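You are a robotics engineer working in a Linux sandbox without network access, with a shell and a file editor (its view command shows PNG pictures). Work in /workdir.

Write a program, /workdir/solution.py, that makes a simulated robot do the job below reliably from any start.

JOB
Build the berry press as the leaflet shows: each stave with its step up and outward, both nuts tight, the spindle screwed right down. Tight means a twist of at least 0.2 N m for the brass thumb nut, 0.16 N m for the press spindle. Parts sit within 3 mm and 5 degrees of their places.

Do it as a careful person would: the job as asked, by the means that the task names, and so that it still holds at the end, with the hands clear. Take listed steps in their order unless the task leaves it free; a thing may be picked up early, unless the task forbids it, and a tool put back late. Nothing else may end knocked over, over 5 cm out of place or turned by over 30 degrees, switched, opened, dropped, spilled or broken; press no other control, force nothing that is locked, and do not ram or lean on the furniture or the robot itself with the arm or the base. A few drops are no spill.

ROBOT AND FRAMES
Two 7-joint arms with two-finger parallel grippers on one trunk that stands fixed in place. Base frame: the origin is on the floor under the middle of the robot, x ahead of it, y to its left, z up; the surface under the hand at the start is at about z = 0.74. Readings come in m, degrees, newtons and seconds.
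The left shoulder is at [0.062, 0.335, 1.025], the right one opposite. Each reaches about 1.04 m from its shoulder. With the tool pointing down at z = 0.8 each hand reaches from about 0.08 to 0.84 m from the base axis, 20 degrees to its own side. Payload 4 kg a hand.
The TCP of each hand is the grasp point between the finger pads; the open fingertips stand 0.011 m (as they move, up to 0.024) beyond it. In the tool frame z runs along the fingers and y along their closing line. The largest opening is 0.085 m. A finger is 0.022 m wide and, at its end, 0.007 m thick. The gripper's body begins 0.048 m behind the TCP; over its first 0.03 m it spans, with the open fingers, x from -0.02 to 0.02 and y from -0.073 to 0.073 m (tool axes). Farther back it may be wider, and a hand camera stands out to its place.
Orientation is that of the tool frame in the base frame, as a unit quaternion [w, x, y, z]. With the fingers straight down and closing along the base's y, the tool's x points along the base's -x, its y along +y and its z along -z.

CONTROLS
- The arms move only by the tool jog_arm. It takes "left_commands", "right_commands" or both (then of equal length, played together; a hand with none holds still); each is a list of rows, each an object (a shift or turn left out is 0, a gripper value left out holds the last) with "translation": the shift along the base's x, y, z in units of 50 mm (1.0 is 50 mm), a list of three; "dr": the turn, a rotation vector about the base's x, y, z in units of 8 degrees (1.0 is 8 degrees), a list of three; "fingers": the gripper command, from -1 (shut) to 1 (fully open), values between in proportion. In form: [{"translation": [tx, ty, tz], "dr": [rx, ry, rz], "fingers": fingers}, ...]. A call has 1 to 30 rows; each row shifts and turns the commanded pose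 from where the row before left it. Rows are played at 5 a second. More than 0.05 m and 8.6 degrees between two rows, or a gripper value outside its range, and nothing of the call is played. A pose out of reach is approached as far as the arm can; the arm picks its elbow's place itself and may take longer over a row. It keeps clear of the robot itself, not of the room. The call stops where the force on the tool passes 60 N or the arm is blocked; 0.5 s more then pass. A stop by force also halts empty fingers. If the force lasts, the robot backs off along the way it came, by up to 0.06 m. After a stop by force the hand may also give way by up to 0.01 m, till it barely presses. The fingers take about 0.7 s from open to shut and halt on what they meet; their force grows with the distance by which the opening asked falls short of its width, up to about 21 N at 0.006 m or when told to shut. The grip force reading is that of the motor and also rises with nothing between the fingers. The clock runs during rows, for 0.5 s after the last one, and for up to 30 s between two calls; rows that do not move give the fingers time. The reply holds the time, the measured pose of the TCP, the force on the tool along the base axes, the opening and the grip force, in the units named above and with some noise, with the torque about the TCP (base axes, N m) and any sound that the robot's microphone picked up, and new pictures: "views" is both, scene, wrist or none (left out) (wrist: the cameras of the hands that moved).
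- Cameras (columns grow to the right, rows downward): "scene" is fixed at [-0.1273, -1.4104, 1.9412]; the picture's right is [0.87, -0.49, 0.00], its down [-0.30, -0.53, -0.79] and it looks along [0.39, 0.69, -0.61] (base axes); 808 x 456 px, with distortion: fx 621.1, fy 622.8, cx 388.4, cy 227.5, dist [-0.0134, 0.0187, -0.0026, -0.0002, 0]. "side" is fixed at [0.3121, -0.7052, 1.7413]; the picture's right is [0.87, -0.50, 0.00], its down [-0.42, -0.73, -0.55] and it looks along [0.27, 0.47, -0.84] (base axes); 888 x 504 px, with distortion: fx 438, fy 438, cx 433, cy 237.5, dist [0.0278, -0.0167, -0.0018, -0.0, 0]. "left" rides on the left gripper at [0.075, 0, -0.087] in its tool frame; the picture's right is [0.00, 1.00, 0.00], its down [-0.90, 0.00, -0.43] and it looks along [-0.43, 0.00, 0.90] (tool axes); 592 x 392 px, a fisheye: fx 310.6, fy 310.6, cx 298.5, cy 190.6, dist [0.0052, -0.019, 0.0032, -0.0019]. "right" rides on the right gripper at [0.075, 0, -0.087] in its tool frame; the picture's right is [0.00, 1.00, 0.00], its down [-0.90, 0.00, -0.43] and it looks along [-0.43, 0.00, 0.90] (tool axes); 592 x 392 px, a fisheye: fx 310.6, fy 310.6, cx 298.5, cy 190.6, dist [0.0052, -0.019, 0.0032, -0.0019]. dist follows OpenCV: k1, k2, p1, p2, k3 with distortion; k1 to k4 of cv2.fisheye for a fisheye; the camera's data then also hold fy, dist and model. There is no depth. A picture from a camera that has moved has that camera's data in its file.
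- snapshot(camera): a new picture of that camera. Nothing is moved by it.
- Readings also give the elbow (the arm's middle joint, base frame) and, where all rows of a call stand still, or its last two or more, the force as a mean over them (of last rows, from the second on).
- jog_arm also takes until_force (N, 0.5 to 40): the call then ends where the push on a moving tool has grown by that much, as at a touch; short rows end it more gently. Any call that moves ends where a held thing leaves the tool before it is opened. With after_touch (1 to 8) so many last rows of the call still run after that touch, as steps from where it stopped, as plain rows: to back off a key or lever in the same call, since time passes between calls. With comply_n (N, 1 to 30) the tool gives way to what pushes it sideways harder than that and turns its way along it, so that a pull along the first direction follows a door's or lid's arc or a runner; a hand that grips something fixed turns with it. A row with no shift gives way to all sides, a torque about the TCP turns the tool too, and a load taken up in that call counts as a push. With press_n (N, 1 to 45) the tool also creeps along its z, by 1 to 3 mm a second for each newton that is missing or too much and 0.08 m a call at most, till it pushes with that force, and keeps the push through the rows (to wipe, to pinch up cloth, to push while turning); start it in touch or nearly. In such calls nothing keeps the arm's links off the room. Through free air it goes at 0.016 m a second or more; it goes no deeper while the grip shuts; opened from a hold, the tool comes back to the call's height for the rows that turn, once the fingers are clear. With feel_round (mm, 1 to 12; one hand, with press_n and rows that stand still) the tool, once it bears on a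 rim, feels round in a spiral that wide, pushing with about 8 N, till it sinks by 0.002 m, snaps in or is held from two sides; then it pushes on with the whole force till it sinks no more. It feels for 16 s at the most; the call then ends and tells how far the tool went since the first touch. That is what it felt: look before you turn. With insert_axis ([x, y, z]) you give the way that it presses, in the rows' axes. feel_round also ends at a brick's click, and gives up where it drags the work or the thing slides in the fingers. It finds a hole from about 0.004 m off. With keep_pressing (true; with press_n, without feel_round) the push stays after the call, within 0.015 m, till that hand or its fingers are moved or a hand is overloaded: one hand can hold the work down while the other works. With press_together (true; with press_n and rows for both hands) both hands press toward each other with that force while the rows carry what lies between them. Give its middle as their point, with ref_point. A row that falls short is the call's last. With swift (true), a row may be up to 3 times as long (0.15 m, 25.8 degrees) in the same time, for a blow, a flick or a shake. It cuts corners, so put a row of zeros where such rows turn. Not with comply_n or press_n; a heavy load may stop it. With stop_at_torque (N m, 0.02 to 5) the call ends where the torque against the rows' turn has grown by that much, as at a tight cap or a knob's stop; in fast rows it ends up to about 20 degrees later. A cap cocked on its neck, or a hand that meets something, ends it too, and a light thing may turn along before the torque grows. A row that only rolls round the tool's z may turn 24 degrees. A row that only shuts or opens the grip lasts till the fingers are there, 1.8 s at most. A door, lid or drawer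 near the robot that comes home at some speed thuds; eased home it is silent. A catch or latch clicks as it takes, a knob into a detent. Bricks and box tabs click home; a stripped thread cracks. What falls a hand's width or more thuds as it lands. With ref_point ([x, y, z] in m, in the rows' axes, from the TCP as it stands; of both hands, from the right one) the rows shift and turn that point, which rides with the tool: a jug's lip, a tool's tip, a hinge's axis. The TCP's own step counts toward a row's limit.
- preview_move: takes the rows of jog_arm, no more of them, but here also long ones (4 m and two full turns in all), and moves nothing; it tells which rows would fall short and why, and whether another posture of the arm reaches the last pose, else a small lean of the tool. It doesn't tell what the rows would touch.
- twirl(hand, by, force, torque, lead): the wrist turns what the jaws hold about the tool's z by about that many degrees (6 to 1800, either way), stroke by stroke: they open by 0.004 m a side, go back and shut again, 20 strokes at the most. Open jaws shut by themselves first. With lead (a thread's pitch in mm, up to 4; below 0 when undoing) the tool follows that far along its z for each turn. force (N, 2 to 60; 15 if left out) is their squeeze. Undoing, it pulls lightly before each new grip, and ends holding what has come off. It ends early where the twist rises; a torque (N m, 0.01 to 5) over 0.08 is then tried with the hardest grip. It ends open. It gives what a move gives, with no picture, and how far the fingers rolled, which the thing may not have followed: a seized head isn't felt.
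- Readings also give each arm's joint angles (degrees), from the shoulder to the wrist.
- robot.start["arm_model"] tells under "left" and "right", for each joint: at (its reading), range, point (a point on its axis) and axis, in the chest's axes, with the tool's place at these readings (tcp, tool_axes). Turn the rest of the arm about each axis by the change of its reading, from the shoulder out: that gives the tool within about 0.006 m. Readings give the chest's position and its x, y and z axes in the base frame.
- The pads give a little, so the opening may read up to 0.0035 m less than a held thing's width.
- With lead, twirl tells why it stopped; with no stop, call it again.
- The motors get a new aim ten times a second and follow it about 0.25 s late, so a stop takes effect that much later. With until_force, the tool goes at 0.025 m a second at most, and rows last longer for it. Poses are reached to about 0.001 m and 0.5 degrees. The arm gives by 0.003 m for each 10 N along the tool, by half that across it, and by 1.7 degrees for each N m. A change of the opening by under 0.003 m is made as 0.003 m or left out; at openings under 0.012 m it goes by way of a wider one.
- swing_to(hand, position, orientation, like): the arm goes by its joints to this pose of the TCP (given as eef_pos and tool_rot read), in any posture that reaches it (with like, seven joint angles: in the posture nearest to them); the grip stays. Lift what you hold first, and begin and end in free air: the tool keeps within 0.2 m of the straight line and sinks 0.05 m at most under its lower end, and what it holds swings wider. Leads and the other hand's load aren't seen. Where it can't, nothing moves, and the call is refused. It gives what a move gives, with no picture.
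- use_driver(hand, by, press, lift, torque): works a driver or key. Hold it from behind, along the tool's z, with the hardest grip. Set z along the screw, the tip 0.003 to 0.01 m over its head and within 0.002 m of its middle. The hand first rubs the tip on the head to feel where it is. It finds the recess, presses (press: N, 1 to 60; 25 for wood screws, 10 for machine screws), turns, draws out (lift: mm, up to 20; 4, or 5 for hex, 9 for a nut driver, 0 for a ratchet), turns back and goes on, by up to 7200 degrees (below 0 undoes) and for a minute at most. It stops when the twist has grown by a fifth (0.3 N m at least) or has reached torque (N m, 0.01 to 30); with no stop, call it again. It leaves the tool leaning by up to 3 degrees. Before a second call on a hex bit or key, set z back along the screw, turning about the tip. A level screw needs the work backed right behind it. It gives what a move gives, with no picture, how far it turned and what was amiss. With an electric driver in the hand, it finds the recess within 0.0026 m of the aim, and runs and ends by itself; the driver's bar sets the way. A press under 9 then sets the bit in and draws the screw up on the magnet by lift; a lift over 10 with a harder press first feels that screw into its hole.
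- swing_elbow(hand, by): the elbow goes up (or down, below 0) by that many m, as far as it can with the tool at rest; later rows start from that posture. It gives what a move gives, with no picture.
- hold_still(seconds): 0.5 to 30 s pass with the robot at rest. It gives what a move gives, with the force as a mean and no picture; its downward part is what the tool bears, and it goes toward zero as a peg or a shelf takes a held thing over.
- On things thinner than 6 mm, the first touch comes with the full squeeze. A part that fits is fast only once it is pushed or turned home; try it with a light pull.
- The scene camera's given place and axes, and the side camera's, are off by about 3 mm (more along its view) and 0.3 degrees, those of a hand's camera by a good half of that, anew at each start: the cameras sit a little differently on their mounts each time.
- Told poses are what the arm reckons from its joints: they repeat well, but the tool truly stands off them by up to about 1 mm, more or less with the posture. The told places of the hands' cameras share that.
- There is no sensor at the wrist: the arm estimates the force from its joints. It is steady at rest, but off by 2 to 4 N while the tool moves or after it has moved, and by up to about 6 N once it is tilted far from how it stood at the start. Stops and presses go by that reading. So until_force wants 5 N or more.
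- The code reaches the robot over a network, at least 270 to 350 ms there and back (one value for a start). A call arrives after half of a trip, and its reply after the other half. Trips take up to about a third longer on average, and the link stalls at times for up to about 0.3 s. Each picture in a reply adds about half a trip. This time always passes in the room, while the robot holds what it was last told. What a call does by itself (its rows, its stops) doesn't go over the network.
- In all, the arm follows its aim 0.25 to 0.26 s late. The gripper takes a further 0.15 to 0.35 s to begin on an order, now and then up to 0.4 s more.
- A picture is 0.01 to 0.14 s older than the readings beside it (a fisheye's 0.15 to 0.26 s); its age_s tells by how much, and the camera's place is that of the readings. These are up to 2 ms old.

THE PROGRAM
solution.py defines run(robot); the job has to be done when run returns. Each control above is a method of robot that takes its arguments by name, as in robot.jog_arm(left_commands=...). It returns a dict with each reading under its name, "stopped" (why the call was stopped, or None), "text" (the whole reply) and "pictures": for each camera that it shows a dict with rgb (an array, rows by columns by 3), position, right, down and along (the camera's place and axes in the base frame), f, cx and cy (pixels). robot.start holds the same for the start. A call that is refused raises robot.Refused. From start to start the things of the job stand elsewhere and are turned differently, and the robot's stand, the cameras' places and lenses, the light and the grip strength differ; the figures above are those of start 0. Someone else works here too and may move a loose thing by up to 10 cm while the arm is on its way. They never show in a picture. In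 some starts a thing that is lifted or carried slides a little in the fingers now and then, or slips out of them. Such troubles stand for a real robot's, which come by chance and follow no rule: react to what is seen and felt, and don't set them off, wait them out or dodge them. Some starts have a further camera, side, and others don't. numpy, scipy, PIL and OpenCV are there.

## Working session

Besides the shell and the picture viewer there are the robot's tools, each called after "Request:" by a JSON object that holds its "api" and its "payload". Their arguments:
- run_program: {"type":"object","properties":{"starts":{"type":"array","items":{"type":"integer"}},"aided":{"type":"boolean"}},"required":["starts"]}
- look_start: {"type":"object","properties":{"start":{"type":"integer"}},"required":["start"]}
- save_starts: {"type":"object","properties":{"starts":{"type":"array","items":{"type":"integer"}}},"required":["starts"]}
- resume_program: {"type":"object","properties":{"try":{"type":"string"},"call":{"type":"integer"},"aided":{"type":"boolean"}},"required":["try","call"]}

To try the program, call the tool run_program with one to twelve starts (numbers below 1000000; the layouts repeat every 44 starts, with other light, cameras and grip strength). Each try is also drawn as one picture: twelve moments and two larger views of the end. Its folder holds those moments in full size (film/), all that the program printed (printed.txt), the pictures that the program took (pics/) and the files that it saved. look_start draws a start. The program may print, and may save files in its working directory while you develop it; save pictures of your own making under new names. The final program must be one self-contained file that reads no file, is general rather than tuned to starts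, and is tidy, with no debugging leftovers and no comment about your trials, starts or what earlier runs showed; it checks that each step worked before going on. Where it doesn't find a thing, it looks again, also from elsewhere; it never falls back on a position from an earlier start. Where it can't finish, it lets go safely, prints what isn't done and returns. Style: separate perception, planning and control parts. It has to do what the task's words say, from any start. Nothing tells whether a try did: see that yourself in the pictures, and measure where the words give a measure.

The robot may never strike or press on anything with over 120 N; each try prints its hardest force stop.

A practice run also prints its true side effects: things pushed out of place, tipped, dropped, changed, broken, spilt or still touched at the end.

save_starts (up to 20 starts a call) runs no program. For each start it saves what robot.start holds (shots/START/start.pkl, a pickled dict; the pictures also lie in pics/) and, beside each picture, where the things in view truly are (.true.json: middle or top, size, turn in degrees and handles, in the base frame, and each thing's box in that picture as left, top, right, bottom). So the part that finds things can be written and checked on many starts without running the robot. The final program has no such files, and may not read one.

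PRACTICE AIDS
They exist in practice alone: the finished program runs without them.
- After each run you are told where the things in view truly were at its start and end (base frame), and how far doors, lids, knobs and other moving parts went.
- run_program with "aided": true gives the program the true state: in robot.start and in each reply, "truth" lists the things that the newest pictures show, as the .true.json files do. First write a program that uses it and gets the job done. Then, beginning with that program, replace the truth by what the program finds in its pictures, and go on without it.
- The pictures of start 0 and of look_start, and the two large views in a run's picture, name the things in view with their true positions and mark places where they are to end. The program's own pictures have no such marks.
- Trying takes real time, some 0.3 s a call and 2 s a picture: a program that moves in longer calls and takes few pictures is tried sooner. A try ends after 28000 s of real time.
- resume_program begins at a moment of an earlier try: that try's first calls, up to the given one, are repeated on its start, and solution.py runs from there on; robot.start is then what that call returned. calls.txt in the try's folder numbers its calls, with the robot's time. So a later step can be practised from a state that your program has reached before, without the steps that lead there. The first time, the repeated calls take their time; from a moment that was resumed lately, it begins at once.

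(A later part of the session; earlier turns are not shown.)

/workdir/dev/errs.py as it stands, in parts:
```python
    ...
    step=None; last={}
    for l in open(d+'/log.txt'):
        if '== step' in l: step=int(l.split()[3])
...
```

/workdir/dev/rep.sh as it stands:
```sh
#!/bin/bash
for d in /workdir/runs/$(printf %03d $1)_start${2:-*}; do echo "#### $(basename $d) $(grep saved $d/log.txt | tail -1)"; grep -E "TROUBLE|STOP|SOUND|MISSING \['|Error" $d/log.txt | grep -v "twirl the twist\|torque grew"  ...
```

Request:
{"api": "run_program", "payload": {"starts": [89,90,93,94,95,96,97,98,99,100,101,102], "aided": true}}

```text
start 89: the program ran to its end; ended at 2540 s after 1079 calls; force stops 0; side effects: none; picture: runs/071_start89/film.png
truly, at the start (base frame, m): press base middle [0.6, 0.014, 0.836], turned -91.0 degrees; juice pan middle [0.574, 0.225, 0.755], turned -90.0 degrees; basket stave middle [0.558, -0.251, 0.792], turned -90.0 degrees; basket stave middle [0.558, -0.293, 0.792], turned -90.0 degrees; basket stave middle [0.558, -0.335, 0.792], turned -90.0 degrees; basket stave middle [0.558, -0.377, 0.792], turned -90.0 degrees; basket stave middle [0.557, -0.419, 0.792], turned -90.0 degrees; basket stave middle [0.61, -0.251, 0.792], turned -90.0 degrees; basket stave middle [0.61, -0.293, 0.792], turned -90.0 degrees; basket stave middle [0.61, -0.335, 0.792], turned -90.0 degrees; basket stave middle [0.61, -0.377, 0.792], turned -90.0 degrees; basket stave middle [0.609, -0.419, 0.792], turned -90.0 degrees; green hoop middle [0.561, 0.377, 0.748], turned -157.0 degrees; press stamp middle [0.429, 0.306, 0.788], turned -1.0 degrees; press post middle [0.338, 0.405, 0.802], turned -90.0 degrees; press post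 middle [0.382, 0.177, 0.802], turned -108.0 degrees
truly, at the end (base frame, m): press base middle [0.471, -0.001, 0.836], turned -91.0 degrees; juice pan middle [0.455, -0.001, 0.783], turned -91.0 degrees; basket stave middle [0.507, 0.023, 0.819], turned 125.0 degrees; basket stave middle [0.506, -0.028, 0.819], turned 53.0 degrees; basket stave middle [0.484, -0.044, 0.819], turned 17.0 degrees; basket stave middle [0.515, -0.003, 0.819], turned 89.0 degrees; basket stave middle [0.485, 0.04, 0.819], turned 160.0 degrees; basket stave middle [0.435, -0.027, 0.819], turned -55.0 degrees; basket stave middle [0.436, 0.025, 0.819], turned -127.0 degrees; basket stave middle [0.458, 0.041, 0.819], turned -163.0 degrees; basket stave middle [0.427, -0.001, 0.819], turned -91.0 degrees; basket stave middle [0.457, -0.043, 0.819], turned -19.0 degrees; green hoop middle [0.472, -0.001, 0.855], turned 179.0 degrees; press stamp middle [0.47, -0.001, 0.838], turned -35.0 degrees; press post middle [0.469, -0.101, 0.83], turned 178.0 degrees; press post middle [0.473, 0.099, 0.83], turned -101.0 degrees
Trouble: the left hand stopped in row 10 (left hand): the held thing left the tool; the commanded pose is now the measured one.
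The press is built.

start 90: the program ran to its end; ended at 2155 s after 936 calls; force stops 0; side effects: none; picture: runs/071_start90/film.png
truly, at the start (base frame, m): press base middle [0.616, 0.005, 0.836], turned -95.0 degrees; juice pan middle [0.658, 0.254, 0.755], turned -78.0 degrees; basket stave middle [0.571, -0.181, 0.792], turned -88.0 degrees; basket stave middle [0.573, -0.223, 0.792], turned -88.0 degrees; basket stave middle [0.575, -0.264, 0.792], turned -88.0 degrees; basket stave middle [0.576, -0.306, 0.792], turned -88.0 degrees; basket stave middle [0.578, -0.348, 0.792], turned -88.0 degrees; basket stave middle [0.623, -0.178, 0.792], turned -88.0 degrees; basket stave middle [0.625, -0.22, 0.792], turned -88.0 degrees; basket stave middle [0.627, -0.262, 0.792], turned -88.0 degrees; basket stave middle [0.628, -0.304, 0.792], turned -88.0 degrees; basket stave middle [0.63, -0.346, 0.792], turned -88.0 degrees; green hoop middle [0.7, 0.45, 0.748], turned -144.0 degrees; press stamp middle [0.45, 0.348, 0.788], turned -135.0 degrees; press post middle [0.452, 0.49, 0.802], turned 146.0 degrees; press post middle [0.598, 0.475, 0.802], turned -95.0 degrees
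truly, at the end (base frame, m): press base middle [0.45, 0.041, 0.836], turned -80.0 degrees; juice pan middle [0.434, 0.039, 0.783], turned -79.0 degrees; basket stave middle [0.456, 0.085, 0.819], turned 172.0 degrees; basket stave middle [0.481, 0.073, 0.819], turned 136.0 degrees; basket stave middle [0.493, 0.05, 0.819], turned 101.0 degrees; basket stave middle [0.472, 0.003, 0.819], turned 28.0 degrees; basket stave middle [0.49, 0.023, 0.819], turned 65.0 degrees; basket stave middle [0.445, -0.002, 0.819], turned -8.0 degrees; basket stave middle [0.42, 0.01, 0.819], turned -44.0 degrees; basket stave middle [0.407, 0.034, 0.819], turned -79.0 degrees; basket stave middle [0.43, 0.08, 0.819], turned -151.0 degrees; basket stave middle [0.411, 0.061, 0.819], turned -116.0 degrees; green hoop middle [0.45, 0.041, 0.855], turned 169.0 degrees; press stamp middle [0.45, 0.041, 0.838], turned 168.0 degrees; press post middle [0.468, -0.058, 0.83], turned 62.0 degrees; press post middle [0.433, 0.139, 0.83], turned -144.0 degrees
The press is built.

start 93: the program ran to its end; ended at 2646 s after 1131 calls; force stops 0; side effects: none; picture: runs/071_start93/film.png
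truly, at the start (base frame, m): press base middle [0.576, 0.033, 0.836], turned -92.0 degrees; juice pan middle [0.543, 0.297, 0.755], turned -95.0 degrees; basket stave middle [0.564, -0.144, 0.792], turned -96.0 degrees; basket stave middle [0.559, -0.186, 0.792], turned -96.0 degrees; basket stave middle [0.555, -0.228, 0.792], turned -96.0 degrees; basket stave middle [0.55, -0.269, 0.792], turned -96.0 degrees; basket stave middle [0.546, -0.311, 0.792], turned -96.0 degrees; basket stave middle [0.616, -0.15, 0.792], turned -96.0 degrees; basket stave middle [0.611, -0.192, 0.792], turned -96.0 degrees; basket stave middle [0.607, -0.233, 0.792], turned -96.0 degrees; basket stave middle [0.602, -0.275, 0.792], turned -96.0 degrees; basket stave middle [0.597, -0.317, 0.792], turned -96.0 degrees; green hoop middle [0.598, 0.473, 0.748], turned 63.0 degrees; press stamp middle [0.378, 0.372, 0.788], turned -66.0 degrees; press post middle [0.424, 0.212, 0.802], turned -5.0 degrees; press post middle [0.414, 0.455, 0.802], turned 87.0 degrees
truly, at the end (base frame, m): press base middle [0.432, 0.041, 0.836], turned -93.0 degrees; juice pan middle [0.416, 0.042, 0.783], turned -93.0 degrees; basket stave middle [0.448, 0.082, 0.819], turned 159.0 degrees; basket stave middle [0.469, 0.065, 0.819], turned 123.0 degrees; basket stave middle [0.476, 0.039, 0.819], turned 88.0 degrees; basket stave middle [0.467, 0.014, 0.819], turned 52.0 degrees; basket stave middle [0.444, -0.002, 0.819], turned 15.0 degrees; basket stave middle [0.417, 0.0, 0.819], turned -21.0 degrees; basket stave middle [0.396, 0.016, 0.819], turned -56.0 degrees; basket stave middle [0.388, 0.042, 0.819], turned -92.0 degrees; basket stave middle [0.398, 0.068, 0.819], turned -128.0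 degrees; basket stave middle [0.421, 0.083, 0.819], turned -165.0 degrees; green hoop middle [0.433, 0.04, 0.855], turned 6.0 degrees; press stamp middle [0.432, 0.041, 0.838], turned -97.0 degrees; press post middle [0.437, 0.141, 0.83], turned -10.0 degrees; press post middle [0.427, -0.06, 0.83], turned 34.0 degrees
Trouble: the left hand stopped in row 5 (left hand): the held thing left the tool; the commanded pose is now the measured one.
Trouble: the fingers met something on the way to the beam.
The press is built.

start 94: the program ran to its end; ended at 2206 s after 937 calls; force stops 0; side effects: none; picture: runs/071_start94/film.png
truly, at the start (base frame, m): press base middle [0.601, -0.04, 0.836], turned -85.0 degrees; juice pan middle [0.619, 0.194, 0.755], turned -85.0 degrees; basket stave middle [0.589, -0.281, 0.792], turned -101.0 degrees; basket stave middle [0.581, -0.322, 0.792], turned -101.0 degrees; basket stave middle [0.573, -0.363, 0.792], turned -101.0 degrees; basket stave middle [0.564, -0.404, 0.792], turned -101.0 degrees; basket stave middle [0.556, -0.445, 0.792], turned -101.0 degrees; basket stave middle [0.64, -0.291, 0.792], turned -101.0 degrees; basket stave middle [0.632, -0.332, 0.792], turned -101.0 degrees; basket stave middle [0.624, -0.373, 0.792], turned -101.0 degrees; basket stave middle [0.615, -0.415, 0.792], turned -101.0 degrees; basket stave middle [0.607, -0.456, 0.792], turned -101.0 degrees; green hoop middle [0.426, 0.401, 0.748], turned 94.0 degrees; press stamp middle [0.361, 0.205, 0.788], turned 84.0 degrees; press post middle [0.449, 0.216, 0.802], turned 70.0 degrees; press post middle [0.604, 0.334, 0.802], turned -33.0 degrees
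truly, at the end (base frame, m): press base middle [0.461, -0.001, 0.836], turned -85.0 degrees; juice pan middle [0.445, -0.002, 0.783], turned -85.0 degrees; basket stave middle [0.471, 0.042, 0.819], turned 167.0 degrees; basket stave middle [0.494, 0.029, 0.819], turned 131.0 degrees; basket stave middle [0.505, 0.004, 0.819], turned 96.0 degrees; basket stave middle [0.499, -0.023, 0.819], turned 60.0 degrees; basket stave middle [0.479, -0.041, 0.819], turned 23.0 degrees; basket stave middle [0.452, -0.044, 0.819], turned -13.0 degrees; basket stave middle [0.428, -0.03, 0.819], turned -49.0 degrees; basket stave middle [0.417, -0.004, 0.819], turned -85.0 degrees; basket stave middle [0.423, 0.022, 0.819], turned -120.0 degrees; basket stave middle [0.444, 0.039, 0.819], turned -157.0 degrees; green hoop middle [0.46, -0.001, 0.855], turned 39.0 degrees; press stamp middle [0.461, -0.001, 0.838], turned 53.0 degrees; press post middle [0.471, -0.1, 0.83], turned 14.0 degrees; press post middle [0.452, 0.099, 0.83], turned -48.0 degrees
The press is built.

start 95: the program ran to its end; ended at 2506 s after 1097 calls; force stops 0; side effects: none; picture: runs/071_start95/film.png
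truly, at the start (base frame, m): press base middle [0.701, -0.073, 0.836], turned -94.0 degrees; juice pan middle [0.632, 0.181, 0.755], turned -71.0 degrees; basket stave middle [0.717, -0.275, 0.792], turned -73.0 degrees; basket stave middle [0.729, -0.315, 0.792], turned -73.0 degrees; basket stave middle [0.742, -0.355, 0.792], turned -73.0 degrees; basket stave middle [0.754, -0.395, 0.792], turned -73.0 degrees; basket stave middle [0.767, -0.435, 0.792], turned -73.0 degrees; basket stave middle [0.767, -0.26, 0.792], turned -73.0 degrees; basket stave middle [0.779, -0.3, 0.792], turned -73.0 degrees; basket stave middle [0.792, -0.34, 0.792], turned -73.0 degrees; basket stave middle [0.804, -0.38, 0.792], turned -73.0 degrees; basket stave middle [0.817, -0.42, 0.792], turned -73.0 degrees; green hoop middle [0.776, 0.371, 0.748], turned 33.0 degrees; press stamp middle [0.484, -0.016, 0.788], turned 150.0 degrees; press post middle [0.527, 0.413, 0.802], turned -78.0 degrees; press post middle [0.564, 0.324, 0.802], turned 9.0 degrees
truly, at the end (base frame, m): press base middle [0.532, -0.02, 0.836], turned -94.0 degrees; juice pan middle [0.516, -0.018, 0.783], turned -94.0 degrees; basket stave middle [0.543, -0.062, 0.819], turned 14.0 degrees; basket stave middle [0.566, -0.048, 0.819], turned 50.0 degrees; basket stave middle [0.576, -0.023, 0.819], turned 86.0 degrees; basket stave middle [0.569, 0.004, 0.819], turned 122.0 degrees; basket stave middle [0.522, 0.023, 0.819], turned -166.0 degrees; basket stave middle [0.548, 0.021, 0.819], turned 158.0 degrees; basket stave middle [0.499, 0.009, 0.819], turned -130.0 degrees; basket stave middle [0.488, -0.016, 0.819], turned -94.0 degrees; basket stave middle [0.495, -0.043, 0.819], turned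 -58.0 degrees; basket stave middle [0.515, -0.06, 0.819], turned -22.0 degrees; green hoop middle [0.532, -0.02, 0.855], turned -93.0 degrees; press stamp middle [0.532, -0.02, 0.838], turned 108.0 degrees; press post middle [0.525, -0.12, 0.83], turned -148.0 degrees; press post middle [0.54, 0.08, 0.83], turned -28.0 degrees
The press is built.

start 96: the program ran to its end; ended at 2643 s after 1152 calls; force stops 0; side effects: none; picture: runs/071_start96/film.png
truly, at the start (base frame, m): press base middle [0.598, -0.088, 0.836], turned -92.0 degrees; juice pan middle [0.624, 0.125, 0.755], turned -90.0 degrees; basket stave middle [0.61, -0.29, 0.792], turned -96.0 degrees; basket stave middle [0.605, -0.332, 0.792], turned -96.0 degrees; basket stave middle [0.6, -0.373, 0.792], turned -96.0 degrees; basket stave middle [0.595, -0.415, 0.792], turned -96.0 degrees; basket stave middle [0.591, -0.457, 0.792], turned -96.0 degrees; basket stave middle [0.661, -0.296, 0.792], turned -96.0 degrees; basket stave middle [0.657, -0.337, 0.792], turned -96.0 degrees; basket stave middle [0.652, -0.379, 0.792], turned -96.0 degrees; basket stave middle [0.647, -0.421, 0.792], turned -96.0 degrees; basket stave middle [0.642, -0.463, 0.792], turned -96.0 degrees; green hoop middle [0.75, 0.389, 0.748], turned 172.0 degrees; press stamp middle [0.469, 0.189, 0.788], turned -43.0 degrees; press post middle [0.757, 0.159, 0.802], turned 139.0 degrees; press post middle [0.661, 0.281, 0.802], turned -170.0 degrees
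truly, at the end (base frame, m): press base middle [0.44, -0.02, 0.836], turned -92.0 degrees; juice pan middle [0.424, -0.02, 0.783], turned -92.0 degrees; basket stave middle [0.456, 0.02, 0.819], turned 160.0 degrees; basket stave middle [0.484, -0.022, 0.819], turned 88.0 degrees; basket stave middle [0.453, -0.063, 0.819], turned 16.0 degrees; basket stave middle [0.475, -0.047, 0.819], turned 52.0 degrees; basket stave middle [0.477, 0.004, 0.819], turned 123.0 degrees; basket stave middle [0.425, -0.062, 0.819], turned -21.0 degrees; basket stave middle [0.396, -0.019, 0.819], turned -92.0 degrees; basket stave middle [0.428, 0.022, 0.819], turned -164.0 degrees; basket stave middle [0.406, 0.006, 0.819], turned -128.0 degrees; basket stave middle [0.404, -0.045, 0.819], turned -56.0 degrees; green hoop middle [0.441, -0.02, 0.855], turned 83.0 degrees; press stamp middle [0.44, -0.021, 0.838], turned -46.0 degrees; press post middle [0.443, 0.08, 0.83], turned 104.0 degrees; press post middle [0.436, -0.121, 0.83], turned 140.0 degrees
Trouble: the beam is not seen where it was.
The press is built.

start 97: the program ran to its end; ended at 2573 s after 1080 calls; force stops 0; side effects: none; picture: runs/071_start97/film.png
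truly, at the start (base frame, m): press base middle [0.611, -0.021, 0.836], turned -83.0 degrees; juice pan middle [0.62, 0.231, 0.755], turned -75.0 degrees; basket stave middle [0.568, -0.257, 0.792], turned -79.0 degrees; basket stave middle [0.576, -0.298, 0.792], turned -79.0 degrees; basket stave middle [0.584, -0.339, 0.792], turned -79.0 degrees; basket stave middle [0.592, -0.38, 0.792], turned -79.0 degrees; basket stave middle [0.6, -0.422, 0.792], turned -79.0 degrees; basket stave middle [0.62, -0.247, 0.792], turned -79.0 degrees; basket stave middle [0.627, -0.288, 0.792], turned -79.0 degrees; basket stave middle [0.635, -0.329, 0.792], turned -79.0 degrees; basket stave middle [0.643, -0.371, 0.792], turned -79.0 degrees; basket stave middle [0.651, -0.412, 0.792], turned -79.0 degrees; green hoop middle [0.683, 0.439, 0.748], turned -89.0 degrees; press stamp middle [0.402, 0.247, 0.788], turned -169.0 degrees; press post middle [0.433, 0.424, 0.802], turned 176.0 degrees; press post middle [0.38, 0.047, 0.802], turned -30.0 degrees
truly, at the end (base frame, m): press base middle [0.441, 0.04, 0.836], turned -83.0 degrees; juice pan middle [0.425, 0.039, 0.783], turned -83.0 degrees; basket stave middle [0.46, 0.001, 0.819], turned 25.0 degrees; basket stave middle [0.48, 0.019, 0.819], turned 60.0 degrees; basket stave middle [0.485, 0.046, 0.819], turned 97.0 degrees; basket stave middle [0.473, 0.071, 0.819], turned 133.0 degrees; basket stave middle [0.45, 0.084, 0.819], turned 169.0 degrees; basket stave middle [0.423, 0.081, 0.819], turned -155.0 degrees; basket stave middle [0.403, 0.062, 0.819], turned -119.0 degrees; basket stave middle [0.398, 0.035, 0.819], turned -83.0 degrees; basket stave middle [0.409, 0.011, 0.819], turned -47.0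 degrees; basket stave middle [0.433, -0.003, 0.819], turned -11.0 degrees; green hoop middle [0.441, 0.041, 0.855], turned -139.0 degrees; press stamp middle [0.441, 0.04, 0.838], turned -163.0 degrees; press post middle [0.429, 0.139, 0.83], turned 150.0 degrees; press post middle [0.455, -0.059, 0.83], turned -54.0 degrees
Trouble: the pan does not go all the way down.
The press is built.

start 98: the program ran to its end; ended at 2273 s after 992 calls; force stops 0; side effects: none; picture: runs/071_start98/film.png
truly, at the start (base frame, m): press base middle [0.685, -0.007, 0.836], turned -80.0 degrees; juice pan middle [0.655, 0.214, 0.755], turned -92.0 degrees; basket stave middle [0.602, -0.219, 0.792], turned -81.0 degrees; basket stave middle [0.609, -0.261, 0.792], turned -81.0 degrees; basket stave middle [0.616, -0.302, 0.792], turned -81.0 degrees; basket stave middle [0.622, -0.344, 0.792], turned -81.0 degrees; basket stave middle [0.629, -0.385, 0.792], turned -81.0 degrees; basket stave middle [0.654, -0.211, 0.792], turned -81.0 degrees; basket stave middle [0.66, -0.253, 0.792], turned -81.0 degrees; basket stave middle [0.667, -0.294, 0.792], turned -81.0 degrees; basket stave middle [0.674, -0.336, 0.792], turned -81.0 degrees; basket stave middle [0.68, -0.377, 0.792], turned -81.0 degrees; green hoop middle [0.866, 0.296, 0.748], turned -33.0 degrees; press stamp middle [0.495, 0.245, 0.788], turned -13.0 degrees; press post middle [0.534, 0.327, 0.802], turned -77.0 degrees; press post middle [0.741, 0.335, 0.802], turned 109.0 degrees
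truly, at the end (base frame, m): press base middle [0.501, 0.019, 0.836], turned -80.0 degrees; juice pan middle [0.485, 0.017, 0.783], turned -80.0 degrees; basket stave middle [0.541, 0.001, 0.819], turned 64.0 degrees; basket stave middle [0.522, -0.019, 0.819], turned 28.0 degrees; basket stave middle [0.545, 0.028, 0.819], turned 100.0 degrees; basket stave middle [0.532, 0.052, 0.819], turned 136.0 degrees; basket stave middle [0.508, 0.063, 0.819], turned 172.0 degrees; basket stave middle [0.462, 0.039, 0.819], turned -116.0 degrees; basket stave middle [0.481, 0.059, 0.819], turned -152.0 degrees; basket stave middle [0.458, 0.013, 0.819], turned -80.0 degrees; basket stave middle [0.471, -0.012, 0.819], turned -45.0 degrees; basket stave middle [0.496, -0.024, 0.819], turned -8.0 degrees; green hoop middle [0.502, 0.02, 0.855], turned -23.0 degrees; press stamp middle [0.501, 0.02, 0.838], turned -13.0 degrees; press post middle [0.518, -0.08, 0.83], turned -103.0 degrees; press post middle [0.483, 0.117, 0.83], turned 92.0 degrees
Trouble: the left hand stopped in row 9 (left hand): the held thing left the tool; the commanded pose is now the measured one.
The press is built.

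start 99: the program ran to its end; ended at 2895 s after 1269 calls; force stops 0; side effects: none; picture: runs/071_start99/film.png
truly, at the start (base frame, m): press base middle [0.667, -0.07, 0.836], turned -2.0 degrees; juice pan middle [0.646, 0.168, 0.755], turned 5.0 degrees; basket stave middle [0.618, -0.319, 0.792], turned -59.0 degrees; basket stave middle [0.64, -0.355, 0.792], turned -59.0 degrees; basket stave middle [0.661, -0.391, 0.792], turned -59.0 degrees; basket stave middle [0.682, -0.428, 0.792], turned -59.0 degrees; basket stave middle [0.704, -0.464, 0.792], turned -59.0 degrees; basket stave middle [0.663, -0.293, 0.792], turned -59.0 degrees; basket stave middle [0.684, -0.329, 0.792], turned -59.0 degrees; basket stave middle [0.706, -0.365, 0.792], turned -59.0 degrees; basket stave middle [0.727, -0.401, 0.792], turned -59.0 degrees; basket stave middle [0.748, -0.437, 0.792], turned -59.0 degrees; green hoop middle [0.871, 0.401, 0.748], turned -86.0 degrees; press stamp middle [0.468, 0.144, 0.788], turned 169.0 degrees; press post middle [0.455, -0.028, 0.802], turned 170.0 degrees; press post middle [0.554, 0.411, 0.802], turned 147.0 degrees
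truly, at the end (base frame, m): press base middle [0.521, -0.04, 0.836], turned 68.0 degrees; juice pan middle [0.536, -0.047, 0.783], turned 68.0 degrees; basket stave middle [0.524, 0.003, 0.819], turned 176.0 degrees; basket stave middle [0.497, -0.004, 0.819], turned -148.0 degrees; basket stave middle [0.48, -0.024, 0.819], turned -112.0 degrees; basket stave middle [0.518, -0.085, 0.819], turned -4.0 degrees; basket stave middle [0.561, -0.057, 0.819], turned 68.0 degrees; basket stave middle [0.478, -0.052, 0.819], turned -75.0 degrees; basket stave middle [0.493, -0.075, 0.819], turned -40.0 degrees; basket stave middle [0.544, -0.078, 0.819], turned 32.0 degrees; basket stave middle [0.563, -0.03, 0.819], turned 104.0 degrees; basket stave middle [0.548, -0.007, 0.819], turned 140.0 degrees; green hoop middle [0.521, -0.041, 0.855], turned 158.0 degrees; press stamp middle [0.52, -0.041, 0.838], turned 146.0 degrees; press post middle [0.559, 0.053, 0.83], turned -179.0 degrees; press post middle [0.483, -0.133, 0.83], turned 60.0 degrees
Trouble: the fingers met something on the way to the beam.
Trouble: the left hand stopped in row 9 (left hand): the held thing left the tool; the commanded pose is now the measured one.
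Trouble: the left hand stopped in row 8 (left hand): the held thing left the tool; the commanded pose is now the measured one.
The press is built.

start 100: the program ran to its end; ended at 2167 s after 928 calls; force stops 0; side effects: none; picture: runs/071_start100/film.png
truly, at the start (base frame, m): press base middle [0.646, 0.033, 0.836], turned -99.0 degrees; juice pan middle [0.699, 0.262, 0.755], turned -90.0 degrees; basket stave middle [0.636, -0.2, 0.792], turned -74.0 degrees; basket stave middle [0.647, -0.24, 0.792], turned -74.0 degrees; basket stave middle [0.659, -0.281, 0.792], turned -74.0 degrees; basket stave middle [0.67, -0.321, 0.792], turned -74.0 degrees; basket stave middle [0.681, -0.362, 0.792], turned -74.0 degrees; basket stave middle [0.686, -0.186, 0.792], turned -74.0 degrees; basket stave middle [0.697, -0.226, 0.792], turned -74.0 degrees; basket stave middle [0.709, -0.267, 0.792], turned -74.0 degrees; basket stave middle [0.72, -0.307, 0.792], turned -74.0 degrees; basket stave middle [0.731, -0.348, 0.792], turned -74.0 degrees; green hoop middle [0.833, 0.475, 0.748], turned 170.0 degrees; press stamp middle [0.54, 0.249, 0.788], turned -12.0 degrees; press post middle [0.439, 0.382, 0.802], turned -23.0 degrees; press post middle [0.56, 0.406, 0.802], turned 162.0 degrees
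truly, at the end (base frame, m): press base middle [0.491, 0.019, 0.836], turned -84.0 degrees; juice pan middle [0.475, 0.018, 0.783], turned -85.0 degrees; basket stave middle [0.508, -0.02, 0.819], turned 23.0 degrees; basket stave middle [0.528, -0.003, 0.819], turned 59.0 degrees; basket stave middle [0.534, 0.024, 0.819], turned 95.0 degrees; basket stave middle [0.524, 0.048, 0.819], turned 131.0 degrees; basket stave middle [0.5, 0.063, 0.819], turned 167.0 degrees; basket stave middle [0.474, 0.06, 0.819], turned -157.0 degrees; basket stave middle [0.453, 0.042, 0.819], turned -121.0 degrees; basket stave middle [0.447, 0.016, 0.819], turned -86.0 degrees; basket stave middle [0.457, -0.009, 0.819], turned -50.0 degrees; basket stave middle [0.481, -0.023, 0.819], turned -13.0 degrees; green hoop middle [0.492, 0.019, 0.855], turned 84.0 degrees; press stamp middle [0.491, 0.02, 0.838], turned -38.0 degrees; press post middle [0.5, -0.08, 0.83], turned -51.0 degrees; press post middle [0.481, 0.119, 0.83], turned 133.0 degrees
The press is built.

start 101: the program ran to its end; ended at 2370 s after 1026 calls; force stops 0; side effects: none; picture: runs/071_start101/film.png
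truly, at the start (base frame, m): press base middle [0.639, -0.035, 0.836], turned -93.0 degrees; juice pan middle [0.568, 0.211, 0.755], turned -85.0 degrees; basket stave middle [0.64, -0.243, 0.792], turned -107.0 degrees; basket stave middle [0.628, -0.284, 0.792], turned -107.0 degrees; basket stave middle [0.616, -0.324, 0.792], turned -107.0 degrees; basket stave middle [0.603, -0.364, 0.792], turned -107.0 degrees; basket stave middle [0.591, -0.404, 0.792], turned -107.0 degrees; basket stave middle [0.69, -0.259, 0.792], turned -107.0 degrees; basket stave middle [0.678, -0.299, 0.792], turned -107.0 degrees; basket stave middle [0.665, -0.339, 0.792], turned -107.0 degrees; basket stave middle [0.653, -0.379, 0.792], turned -107.0 degrees; basket stave middle [0.64, -0.419, 0.792], turned -107.0 degrees; green hoop middle [0.716, 0.361, 0.748], turned 87.0 degrees; press stamp middle [0.402, 0.168, 0.788], turned -164.0 degrees; press post middle [0.494, 0.42, 0.802], turned 18.0 degrees; press post middle [0.454, 0.081, 0.802], turned -162.0 degrees
truly, at the end (base frame, m): press base middle [0.428, -0.04, 0.836], turned -92.0 degrees; juice pan middle [0.412, -0.038, 0.783], turned -94.0 degrees; basket stave middle [0.445, 0.001, 0.819], turned 157.0 degrees; basket stave middle [0.466, -0.017, 0.819], turned 122.0 degrees; basket stave middle [0.472, -0.042, 0.819], turned 86.0 degrees; basket stave middle [0.462, -0.068, 0.819], turned 51.0 degrees; basket stave middle [0.439, -0.082, 0.819], turned 14.0 degrees; basket stave middle [0.412, -0.08, 0.819], turned -22.0 degrees; basket stave middle [0.391, -0.063, 0.819], turned -58.0 degrees; basket stave middle [0.385, -0.037, 0.819], turned -94.0 degrees; basket stave middle [0.395, -0.012,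 0.819], turned -131.0 degrees; basket stave middle [0.418, 0.003, 0.819], turned -166.0 degrees; green hoop middle [0.427, -0.04, 0.855], turned 23.0 degrees; press stamp middle [0.428, -0.039, 0.838], turned -174.0 degrees; press post middle [0.424, -0.139, 0.83], turned -10.0 degrees; press post middle [0.433, 0.061, 0.83], turned -139.0 degrees
The press is built.

start 102: the program ran to its end; ended at 2373 s after 1048 calls; force stops 0; side effects: none; picture: runs/071_start102/film.png
truly, at the start (base frame, m): press base middle [0.594, 0.005, 0.836], turned -98.0 degrees; juice pan middle [0.582, 0.231, 0.755], turned -91.0 degrees; basket stave middle [0.622, -0.232, 0.792], turned -109.0 degrees; basket stave middle [0.609, -0.272, 0.792], turned -109.0 degrees; basket stave middle [0.595, -0.312, 0.792], turned -109.0 degrees; basket stave middle [0.581, -0.351, 0.792], turned -109.0 degrees; basket stave middle [0.567, -0.391, 0.792], turned -109.0 degrees; basket stave middle [0.672, -0.249, 0.792], turned -109.0 degrees; basket stave middle [0.658, -0.289, 0.792], turned -109.0 degrees; basket stave middle [0.644, -0.329, 0.792], turned -109.0 degrees; basket stave middle [0.63, -0.368, 0.792], turned -109.0 degrees; basket stave middle [0.616, -0.408, 0.792], turned -109.0 degrees; green hoop middle [0.659, 0.377, 0.748], turned 98.0 degrees; press stamp middle [0.372, 0.301, 0.788], turned -102.0 degrees; press post middle [0.453, 0.259, 0.802], turned -88.0 degrees; press post middle [0.505, 0.386, 0.802], turned 55.0 degrees
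truly, at the end (base frame, m): press base middle [0.48, -0.021, 0.836], turned -98.0 degrees; juice pan middle [0.464, -0.019, 0.783], turned -98.0 degrees; basket stave middle [0.473, 0.022, 0.819], turned -170.0 degrees; basket stave middle [0.519, 0.0, 0.819], turned 118.0 degrees; basket stave middle [0.524, -0.027, 0.819], turned 82.0 degrees; basket stave middle [0.512, -0.051, 0.819], turned 46.0 degrees; basket stave middle [0.488, -0.064, 0.819], turned 10.0 degrees; basket stave middle [0.461, -0.06, 0.819], turned -26.0 degrees; basket stave middle [0.441, -0.041, 0.819], turned -62.0 degrees; basket stave middle [0.437, -0.015, 0.819], turned -98.0 degrees; basket stave middle [0.448, 0.01, 0.819], turned -134.0 degrees; basket stave middle [0.499, 0.019, 0.819], turned 154.0 degrees; green hoop middle [0.481, -0.021, 0.855], turned 62.0 degrees; press stamp middle [0.479, -0.021, 0.838], turned -141.0 degrees; press post middle [0.465, -0.12, 0.83], turned 178.0 degrees; press post middle [0.494, 0.077, 0.83], turned 14.0 degrees
The press is built.
```

```bash
cd /workdir; python3 dev/errs.py 71; grep -H VERIFY runs/071_*/log.txt | cut -c9-170 | sed 's/\/log.txt//'; grep -H "TWISTED\|swing .* True" runs/071_*/log.txt | cut -c9-230 | sed 's/\/log.txt//' | head -30;  N=12 W=170 dev/rep.sh 71 | grep -v "STOP\|SOUND"
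```

```text
start100 28 pan(0.0 -0.4|-1.0) hoop(-1.0 0.1|0) stamp(-0.1 -1.0|0) staves(0.3 -0.7|1.9)
start101 28 pan(0.0 0.1|-2.0) hoop(1.0 0.0|0) stamp(0.0 -1.0|0) staves(-0.5 -0.3|2.2)
start102 28 pan(0.1 0.2|0.0) hoop(-1.0 -0.1|0) stamp(1.0 0.1|0) staves(-0.2 -0.1|0.7)
_start89 28 pan(-0.0 0.3|0.0) hoop(-1.0 -0.0|0) stamp(1.0 0.0|0) staves(-0.0 0.7|1.2)
_start90 28 pan(0.3 -0.1|1.0) hoop(0.0 0.0|0) stamp(0.0 0.0|0) staves(-0.6 -0.6|1.6)
_start93 28 pan(0.0 -0.2|0.0) hoop(-1.1 0.9|0) stamp(0.0 0.0|0) staves(-0.4 0.3|1.4)
_start94 28 pan(0.0 -0.4|0.0) hoop(1.0 -0.1|0) stamp(0.0 0.0|0) staves(-0.2 -0.4|1.2)
_start95 28 pan(0.1 -0.9|0.0) hoop(0.0 0.0|0) stamp(0.0 0.0|0) staves(-0.1 -0.5|1.0)
_start96 28 pan(0.0 -0.4|0.0) hoop(-1.0 -1.0|0) stamp(0.0 0.0|0) staves(-0.4 -0.2|1.0)
_start97 28 pan(0.0 -1.0|0.0) hoop(-0.1 -1.0|0) stamp(0.0 0.0|0) staves(-0.5 -0.6|1.3)
_start98 28 pan(0.1 -0.8|0.0) hoop(-1.2 -0.8|0) stamp(-0.2 -1.0|0) staves(-0.8 -0.9|1.7)
_start99 28 pan(0.5 -0.9|0.0) hoop(0.4 -0.9|0) stamp(-0.6 -1.3|0) staves(-0.0 -1.0|1.5)
_start100:[880] VERIFY nut 2 h -1.3 -0.07 [0.05, -0.12, -0.09, -0.13, -0.31, 0.1] 37.9
_start100:[902] VERIFY nut 1 h -0.8 -0.03 [-0.08, -0.2, -0.15, 0.12, -0.04, 0.17] 37.7
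_start100:[923] VERIFY spindle h 0.1 -0.02 [0.3, 0.27, 0.23, 0.66, 0.71, 0.74]
_start101:[972] VERIFY nut 2 h -2.1 -0.02 [0.14, 0.21, 0.13, 0.18, 0.06, 0.04] 20.8
_start101:[999] VERIFY nut 1 h 2.5 -0.07 [0.09, 0.12, 0.05, 0.07, -0.14, -0.04] 20.8
_start101:[1021] VERIFY spindle h 0.5 -0.04 [0.24, 0.16, 0.24, 0.39, 0.4, 0.33]
_start102:[994] VERIFY nut 2 h 1.7 0.23 [0.29, 0.4, 0.21, 0.23, 0.22, 0.11] 40.1
_start102:[1017] VERIFY nut 1 h -2.1 -0.08 [-0.09, -0.1, 0.03, -0.06, -0.04, 0.1] 40.2
_start102:[1043] VERIFY spindle h 0.8 -0.06 [0.57, 0.65, 0.62, 0.63, 0.58, 0.64]
_start89:[1024] VERIFY nut 2 h 3.1 0.04 [0.03, -0.13, -0.1, -0.1, 0.1, -0.08] 26.9
_start89:[1051] VERIFY nut 1 h -1.7 -0.28 [-0.17, 0.05, 0.21, 0.36, 0.17, 0.25] 27.3
_start89:[1074] VERIFY spindle h 0.4 0.02 [0.38, 0.43, 0.44, 0.34, 0.57, 0.65]
_start90:[884] VERIFY nut 2 h -1.6 -0.11 [0.12, 0.05, 0.02, -0.1, -0.06, -0.3] 34.0
_start90:[910] VERIFY nut 1 h -1.5 0.02 [-0.23, 0.11, -0.03, 0.12, 0.32, -0.04] 34.0
_start90:[931] VERIFY spindle h 0.5 -0.01 [0.3, 0.16, 0.21, 0.45, 0.74, 0.62]
_start93:[1079] VERIFY nut 1 h 3.1 0.06 [0.03, 0.13, 0.11, -0.15, -0.08, -0.09] 28.6
_start93:[1105] VERIFY nut 2 h -1.3 -0.01 [0.26, 0.31, 0.37, 0.09, 0.17, 0.27] 28.9
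_start93:[1126] VERIFY spindle h 1.6 -0.07 [0.37, 0.29, 0.26, 0.33, 0.3, 0.35]
_start94:[887] VERIFY nut 1 h -2.7 0.09 [0.23, 0.26, 0.15, -0.03, -0.17, 0.01] 34.8
_start94:[911] VERIFY nut 2 h -1.6 -0.02 [-0.27, 0.01, 0.19, 0.3, 0.02, 0.38] 35.0
_start94:[932] VERIFY spindle h 0.7 -0.01 [0.49, 0.36, 0.51, 0.2, 0.28, 0.38]
_start95:[1043] VERIFY nut 2 h -1.1 0.12 [0.3, 0.19, 0.21, 0.29, 0.33, 0.18] 34.9
_start95:[1069] VERIFY nut 1 h -1.1 0.19 [0.04, -0.1, 0.15, 0.1, 0.07, 0.11] 34.6
_start95:[1092] VERIFY spindle h -0.2 -0.01 [0.5, 0.5, 0.68, 0.34, 0.52, 0.47]
_start96:[1100] VERIFY nut 2 h -2.2 -0.16 [-0.18, 0.12, 0.31, 0.21, 0.25, 0.29] 42.0
_start96:[1124] VERIFY nut 1 h 1.3 -0.22 [0.11, -0.12, -0.13, -0.21, -0.07, -0.1] 41.9
_start96:[1147] VERIFY spindle h 0.8 0.24 [0.27, 0.2, 0.18, 0.16, 0.49, 0.67]
_start97:[1031] VERIFY nut 2 h -0.5 -0.11 [0.15, 0.09, -0.12, 0.0, 0.01, 0.03] 28.5
_start97:[1054] VERIFY nut 1 h -1.8 -0.11 [0.09, -0.21, 0.23, 0.13, 0.12, 0.36] 28.7
_start97:[1075] VERIFY spindle h 1.0 -0.04 [0.29, 0.15, 0.26, 0.42, 0.36, 0.43]
_start98:[943] VERIFY nut 2 h -0.6 -0.16 [0.13, 0.13, 0.07, 0.32, 0.28, 0.16] 37.9
_start98:[966] VERIFY nut 1 h -1.7 -0.08 [0.05, -0.07, -0.19, -0.15, 0.11, 0.38] 37.6
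_start98:[987] VERIFY spindle h -0.0 -0.07 [0.25, 0.25, 0.26, 0.32, 0.73, 0.79]
_start99:[1216] VERIFY nut 2 h -0.8 0.06 [0.24, 0.23, 0.34, 0.24, 0.23, 0.21] 34.8
_start99:[1242] VERIFY nut 1 h -1.5 -0.02 [-0.02, -0.04, -0.08, -0.23, 0.21, 0.19] 34.3
_start99:[1264] VERIFY spindle h 0.4 -0.08 [0.45, 0.5, 0.5, 0.42, 0.45, 0.44]
_start100:[139] TWISTED False right False [0.2394 -0.4998 1.0793 y-45.4 t179.9] [0.4776 0.0335 0.9470 y-46.4 t179.9] [-111.3, -51.5, -112.4, 70.1, -46.4, 86.1, -54.5]
_start101:[123] TWISTED False right False [0.2396 -0.4993 1.0807 y-44.8 t179.9] [0.4101 -0.0371 1.0385 y-6.7 t179.9] [-104.5, -32.5, -114.4, 80.6, -29.3, 85.4, -17.8]
_start101:[159] TWISTED False left False [0.4137 -0.0507 0.9472 y40.0 t179.8] [0.2398 0.5013 1.0807 y45.1 t179.9] [54.0, -35.0, 54.4, 109.1, 28.0, 92.7, -48.8]
_start101:[159] swing left True [54.0, -35.0, 54.4, 109.1, 28.0, 92.7, -48.8]
_start102:[143] TWISTED False left False [0.4655 -0.0344 0.9464 y45.1 t179.8] [0.2404 0.4996 1.0801 y45.2 t179.7] [49.6, -31.7, 55.2, 109.1, 25.3, 90.2, -43.9]
_start102:[143] swing left True [49.6, -31.7, 55.2, 109.1, 25.3, 90.2, -43.9]
_start89:[126] TWISTED False right False [0.2395 -0.4997 1.0788 y-45.0 t179.7] [0.4523 0.0006 1.0393 y-6.3 t179.7] [-110.5, -41.1, -112.7, 68.0, -37.3, 92.9, -16.9]
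_start89:[464] TWISTED False right False [0.2408 -0.5000 1.0792 y-44.7 t179.9] [0.4479 0.0015 0.9769 y-6.1 t179.8] [-109.9, -41.7, -118.2, 77.4, -36.5, 81.7, -15.9]
_start89:[548] TWISTED False right False [0.2392 -0.5012 1.0794 y-44.6 t179.9] [0.4469 0.0020 0.9769 y-5.8 t180.0] [-109.0, -42.5, -116.2, 77.3, -37.7, 82.6, -15.0]
_start90:[146] TWISTED False left False [0.4380 0.0256 0.9462 y48.6 t179.8] [0.2398 0.5001 1.0796 y45.2 t179.9] [45.7, -29.0, 55.0, 109.4, 23.5, 88.5, -40.3]
_start90:[146] swing left True [45.7, -29.0, 55.0, 109.4, 23.5, 88.5, -40.3]
_start90:[149] TWISTED False right False [0.2410 -0.5006 1.0800 y-44.8 t179.9] [0.4364 0.0516 0.9463 y-41.4 t179.8] [-105.0, -49.8, -111.8, 74.4, -45.3, 84.3, -52.4]
_start90:[545] TWISTED False right False [0.2392 -0.4994 1.0792 y-45.0 t180.0] [0.4310 0.0408 1.0373 y-1.7 t179.4] [-107.5, -42.2, -114.6, 65.1, -37.2, 93.6, -18.5]
_start93:[723] TWISTED False left False [0.3600 0.0798 1.0703 y-28.2 t150.2] [0.2399 0.5011 1.0801 y44.9 t179.8] [59.4, -39.1, 53.5, 109.0, 30.6, 96.0, -54.6]
_start93:[723] swing left True [59.4, -39.1, 53.5, 109.0, 30.6, 96.0, -54.6]
_start97:[120] TWISTED False right False [0.2406 -0.5010 1.0801 y-44.9 t179.7] [0.4228 0.0416 1.0379 y-0.7 t179.6] [-106.4, -41.1, -115.4, 66.6, -36.2, 92.6, -18.2]
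_start97:[171] TWISTED False left False [0.3604 0.2307 1.0704 y28.4 t150.1] [0.2391 0.5002 1.0797 y45.0 t179.3] [47.5, -31.2, 54.7, 109.4, 24.6, 89.3, -42.2]
_start97:[171] swing left True [47.5, -31.2, 54.7, 109.4, 24.6, 89.3, -42.2]
_start99:[662] TWISTED False left False [0.3595 0.0797 1.0703 y-28.2 t149.9] [0.2395 0.5001 1.0799 y44.9 t179.7] [63.7, -42.5, 51.9, 109.2, 32.6, 99.0, -59.9]
_start99:[662] swing left True [63.7, -42.5, 51.9, 109.2, 32.6, 99.0, -59.9]
#### 071_start100 [856] saved 28 clock 2043.9 real 1485
#### 071_start101 [953] saved 28 clock 2237.5 real 1621
#### 071_start102 [974] saved 28 clock 2244.7 real 1579
#### 071_start89 [1001] saved 28 clock 2400.9 real 1633
[631] TROUBLE the left hand stopped in row 10 (left hand): the held thing left the tool < fit_beam line_up travel travel move
[658] survey  MISSING ['beam']
#### 071_start90 [863] saved 28 clock 2026.6 real 1446
#### 071_start93 [1054] saved 28 clock 2508.0 real 1717
[129] TROUBLE the left hand stopped in row 5 (left hand): the held thing left the tool < <lambda> line_up travel travel move
[156] survey  MISSING ['pan']
[707] TROUBLE the fingers met something on the way to the beam < go fit_beam obtain take reach_for
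#### 071_start94 [866] saved 28 clock 2081.5 real 1504
#### 071_start95 [1023] saved 28 clock 2373.7 real 1627
#### 071_start96 [1081] saved 28 clock 2513.5 real 1695
[64] TROUBLE the beam is not seen where it was < place_base set_aside take reach_for measure
#### 071_start97 [1009] saved 28 clock 2443.6 real 1666
[148] TROUBLE the pan does not go all the way down  go fit_pan insert bottom_out
[183] survey  MISSING ['pan']
#### 071_start98 [918] saved 28 clock 2147.3 real 1535
[492] TROUBLE the left hand stopped in row 9 (left hand): the held thing left the tool < <lambda> line_up travel travel move
[519] survey  MISSING ['stamp']
#### 071_start99 [1191] saved 28 clock 2762.2 real 1820
[68] TROUBLE the fingers met something on the way to the beam < go place_base set_aside take reach_for
[647] TROUBLE the left hand stopped in row 9 (left hand): the held thing left the tool < <lambda> line_up travel travel move
[674] survey  MISSING ['post 2']
[696] TROUBLE the left hand stopped in row 8 (left hand): the held thing left the tool < set_aside set_down travel travel move
[723] survey  MISSING ['post 2']
```

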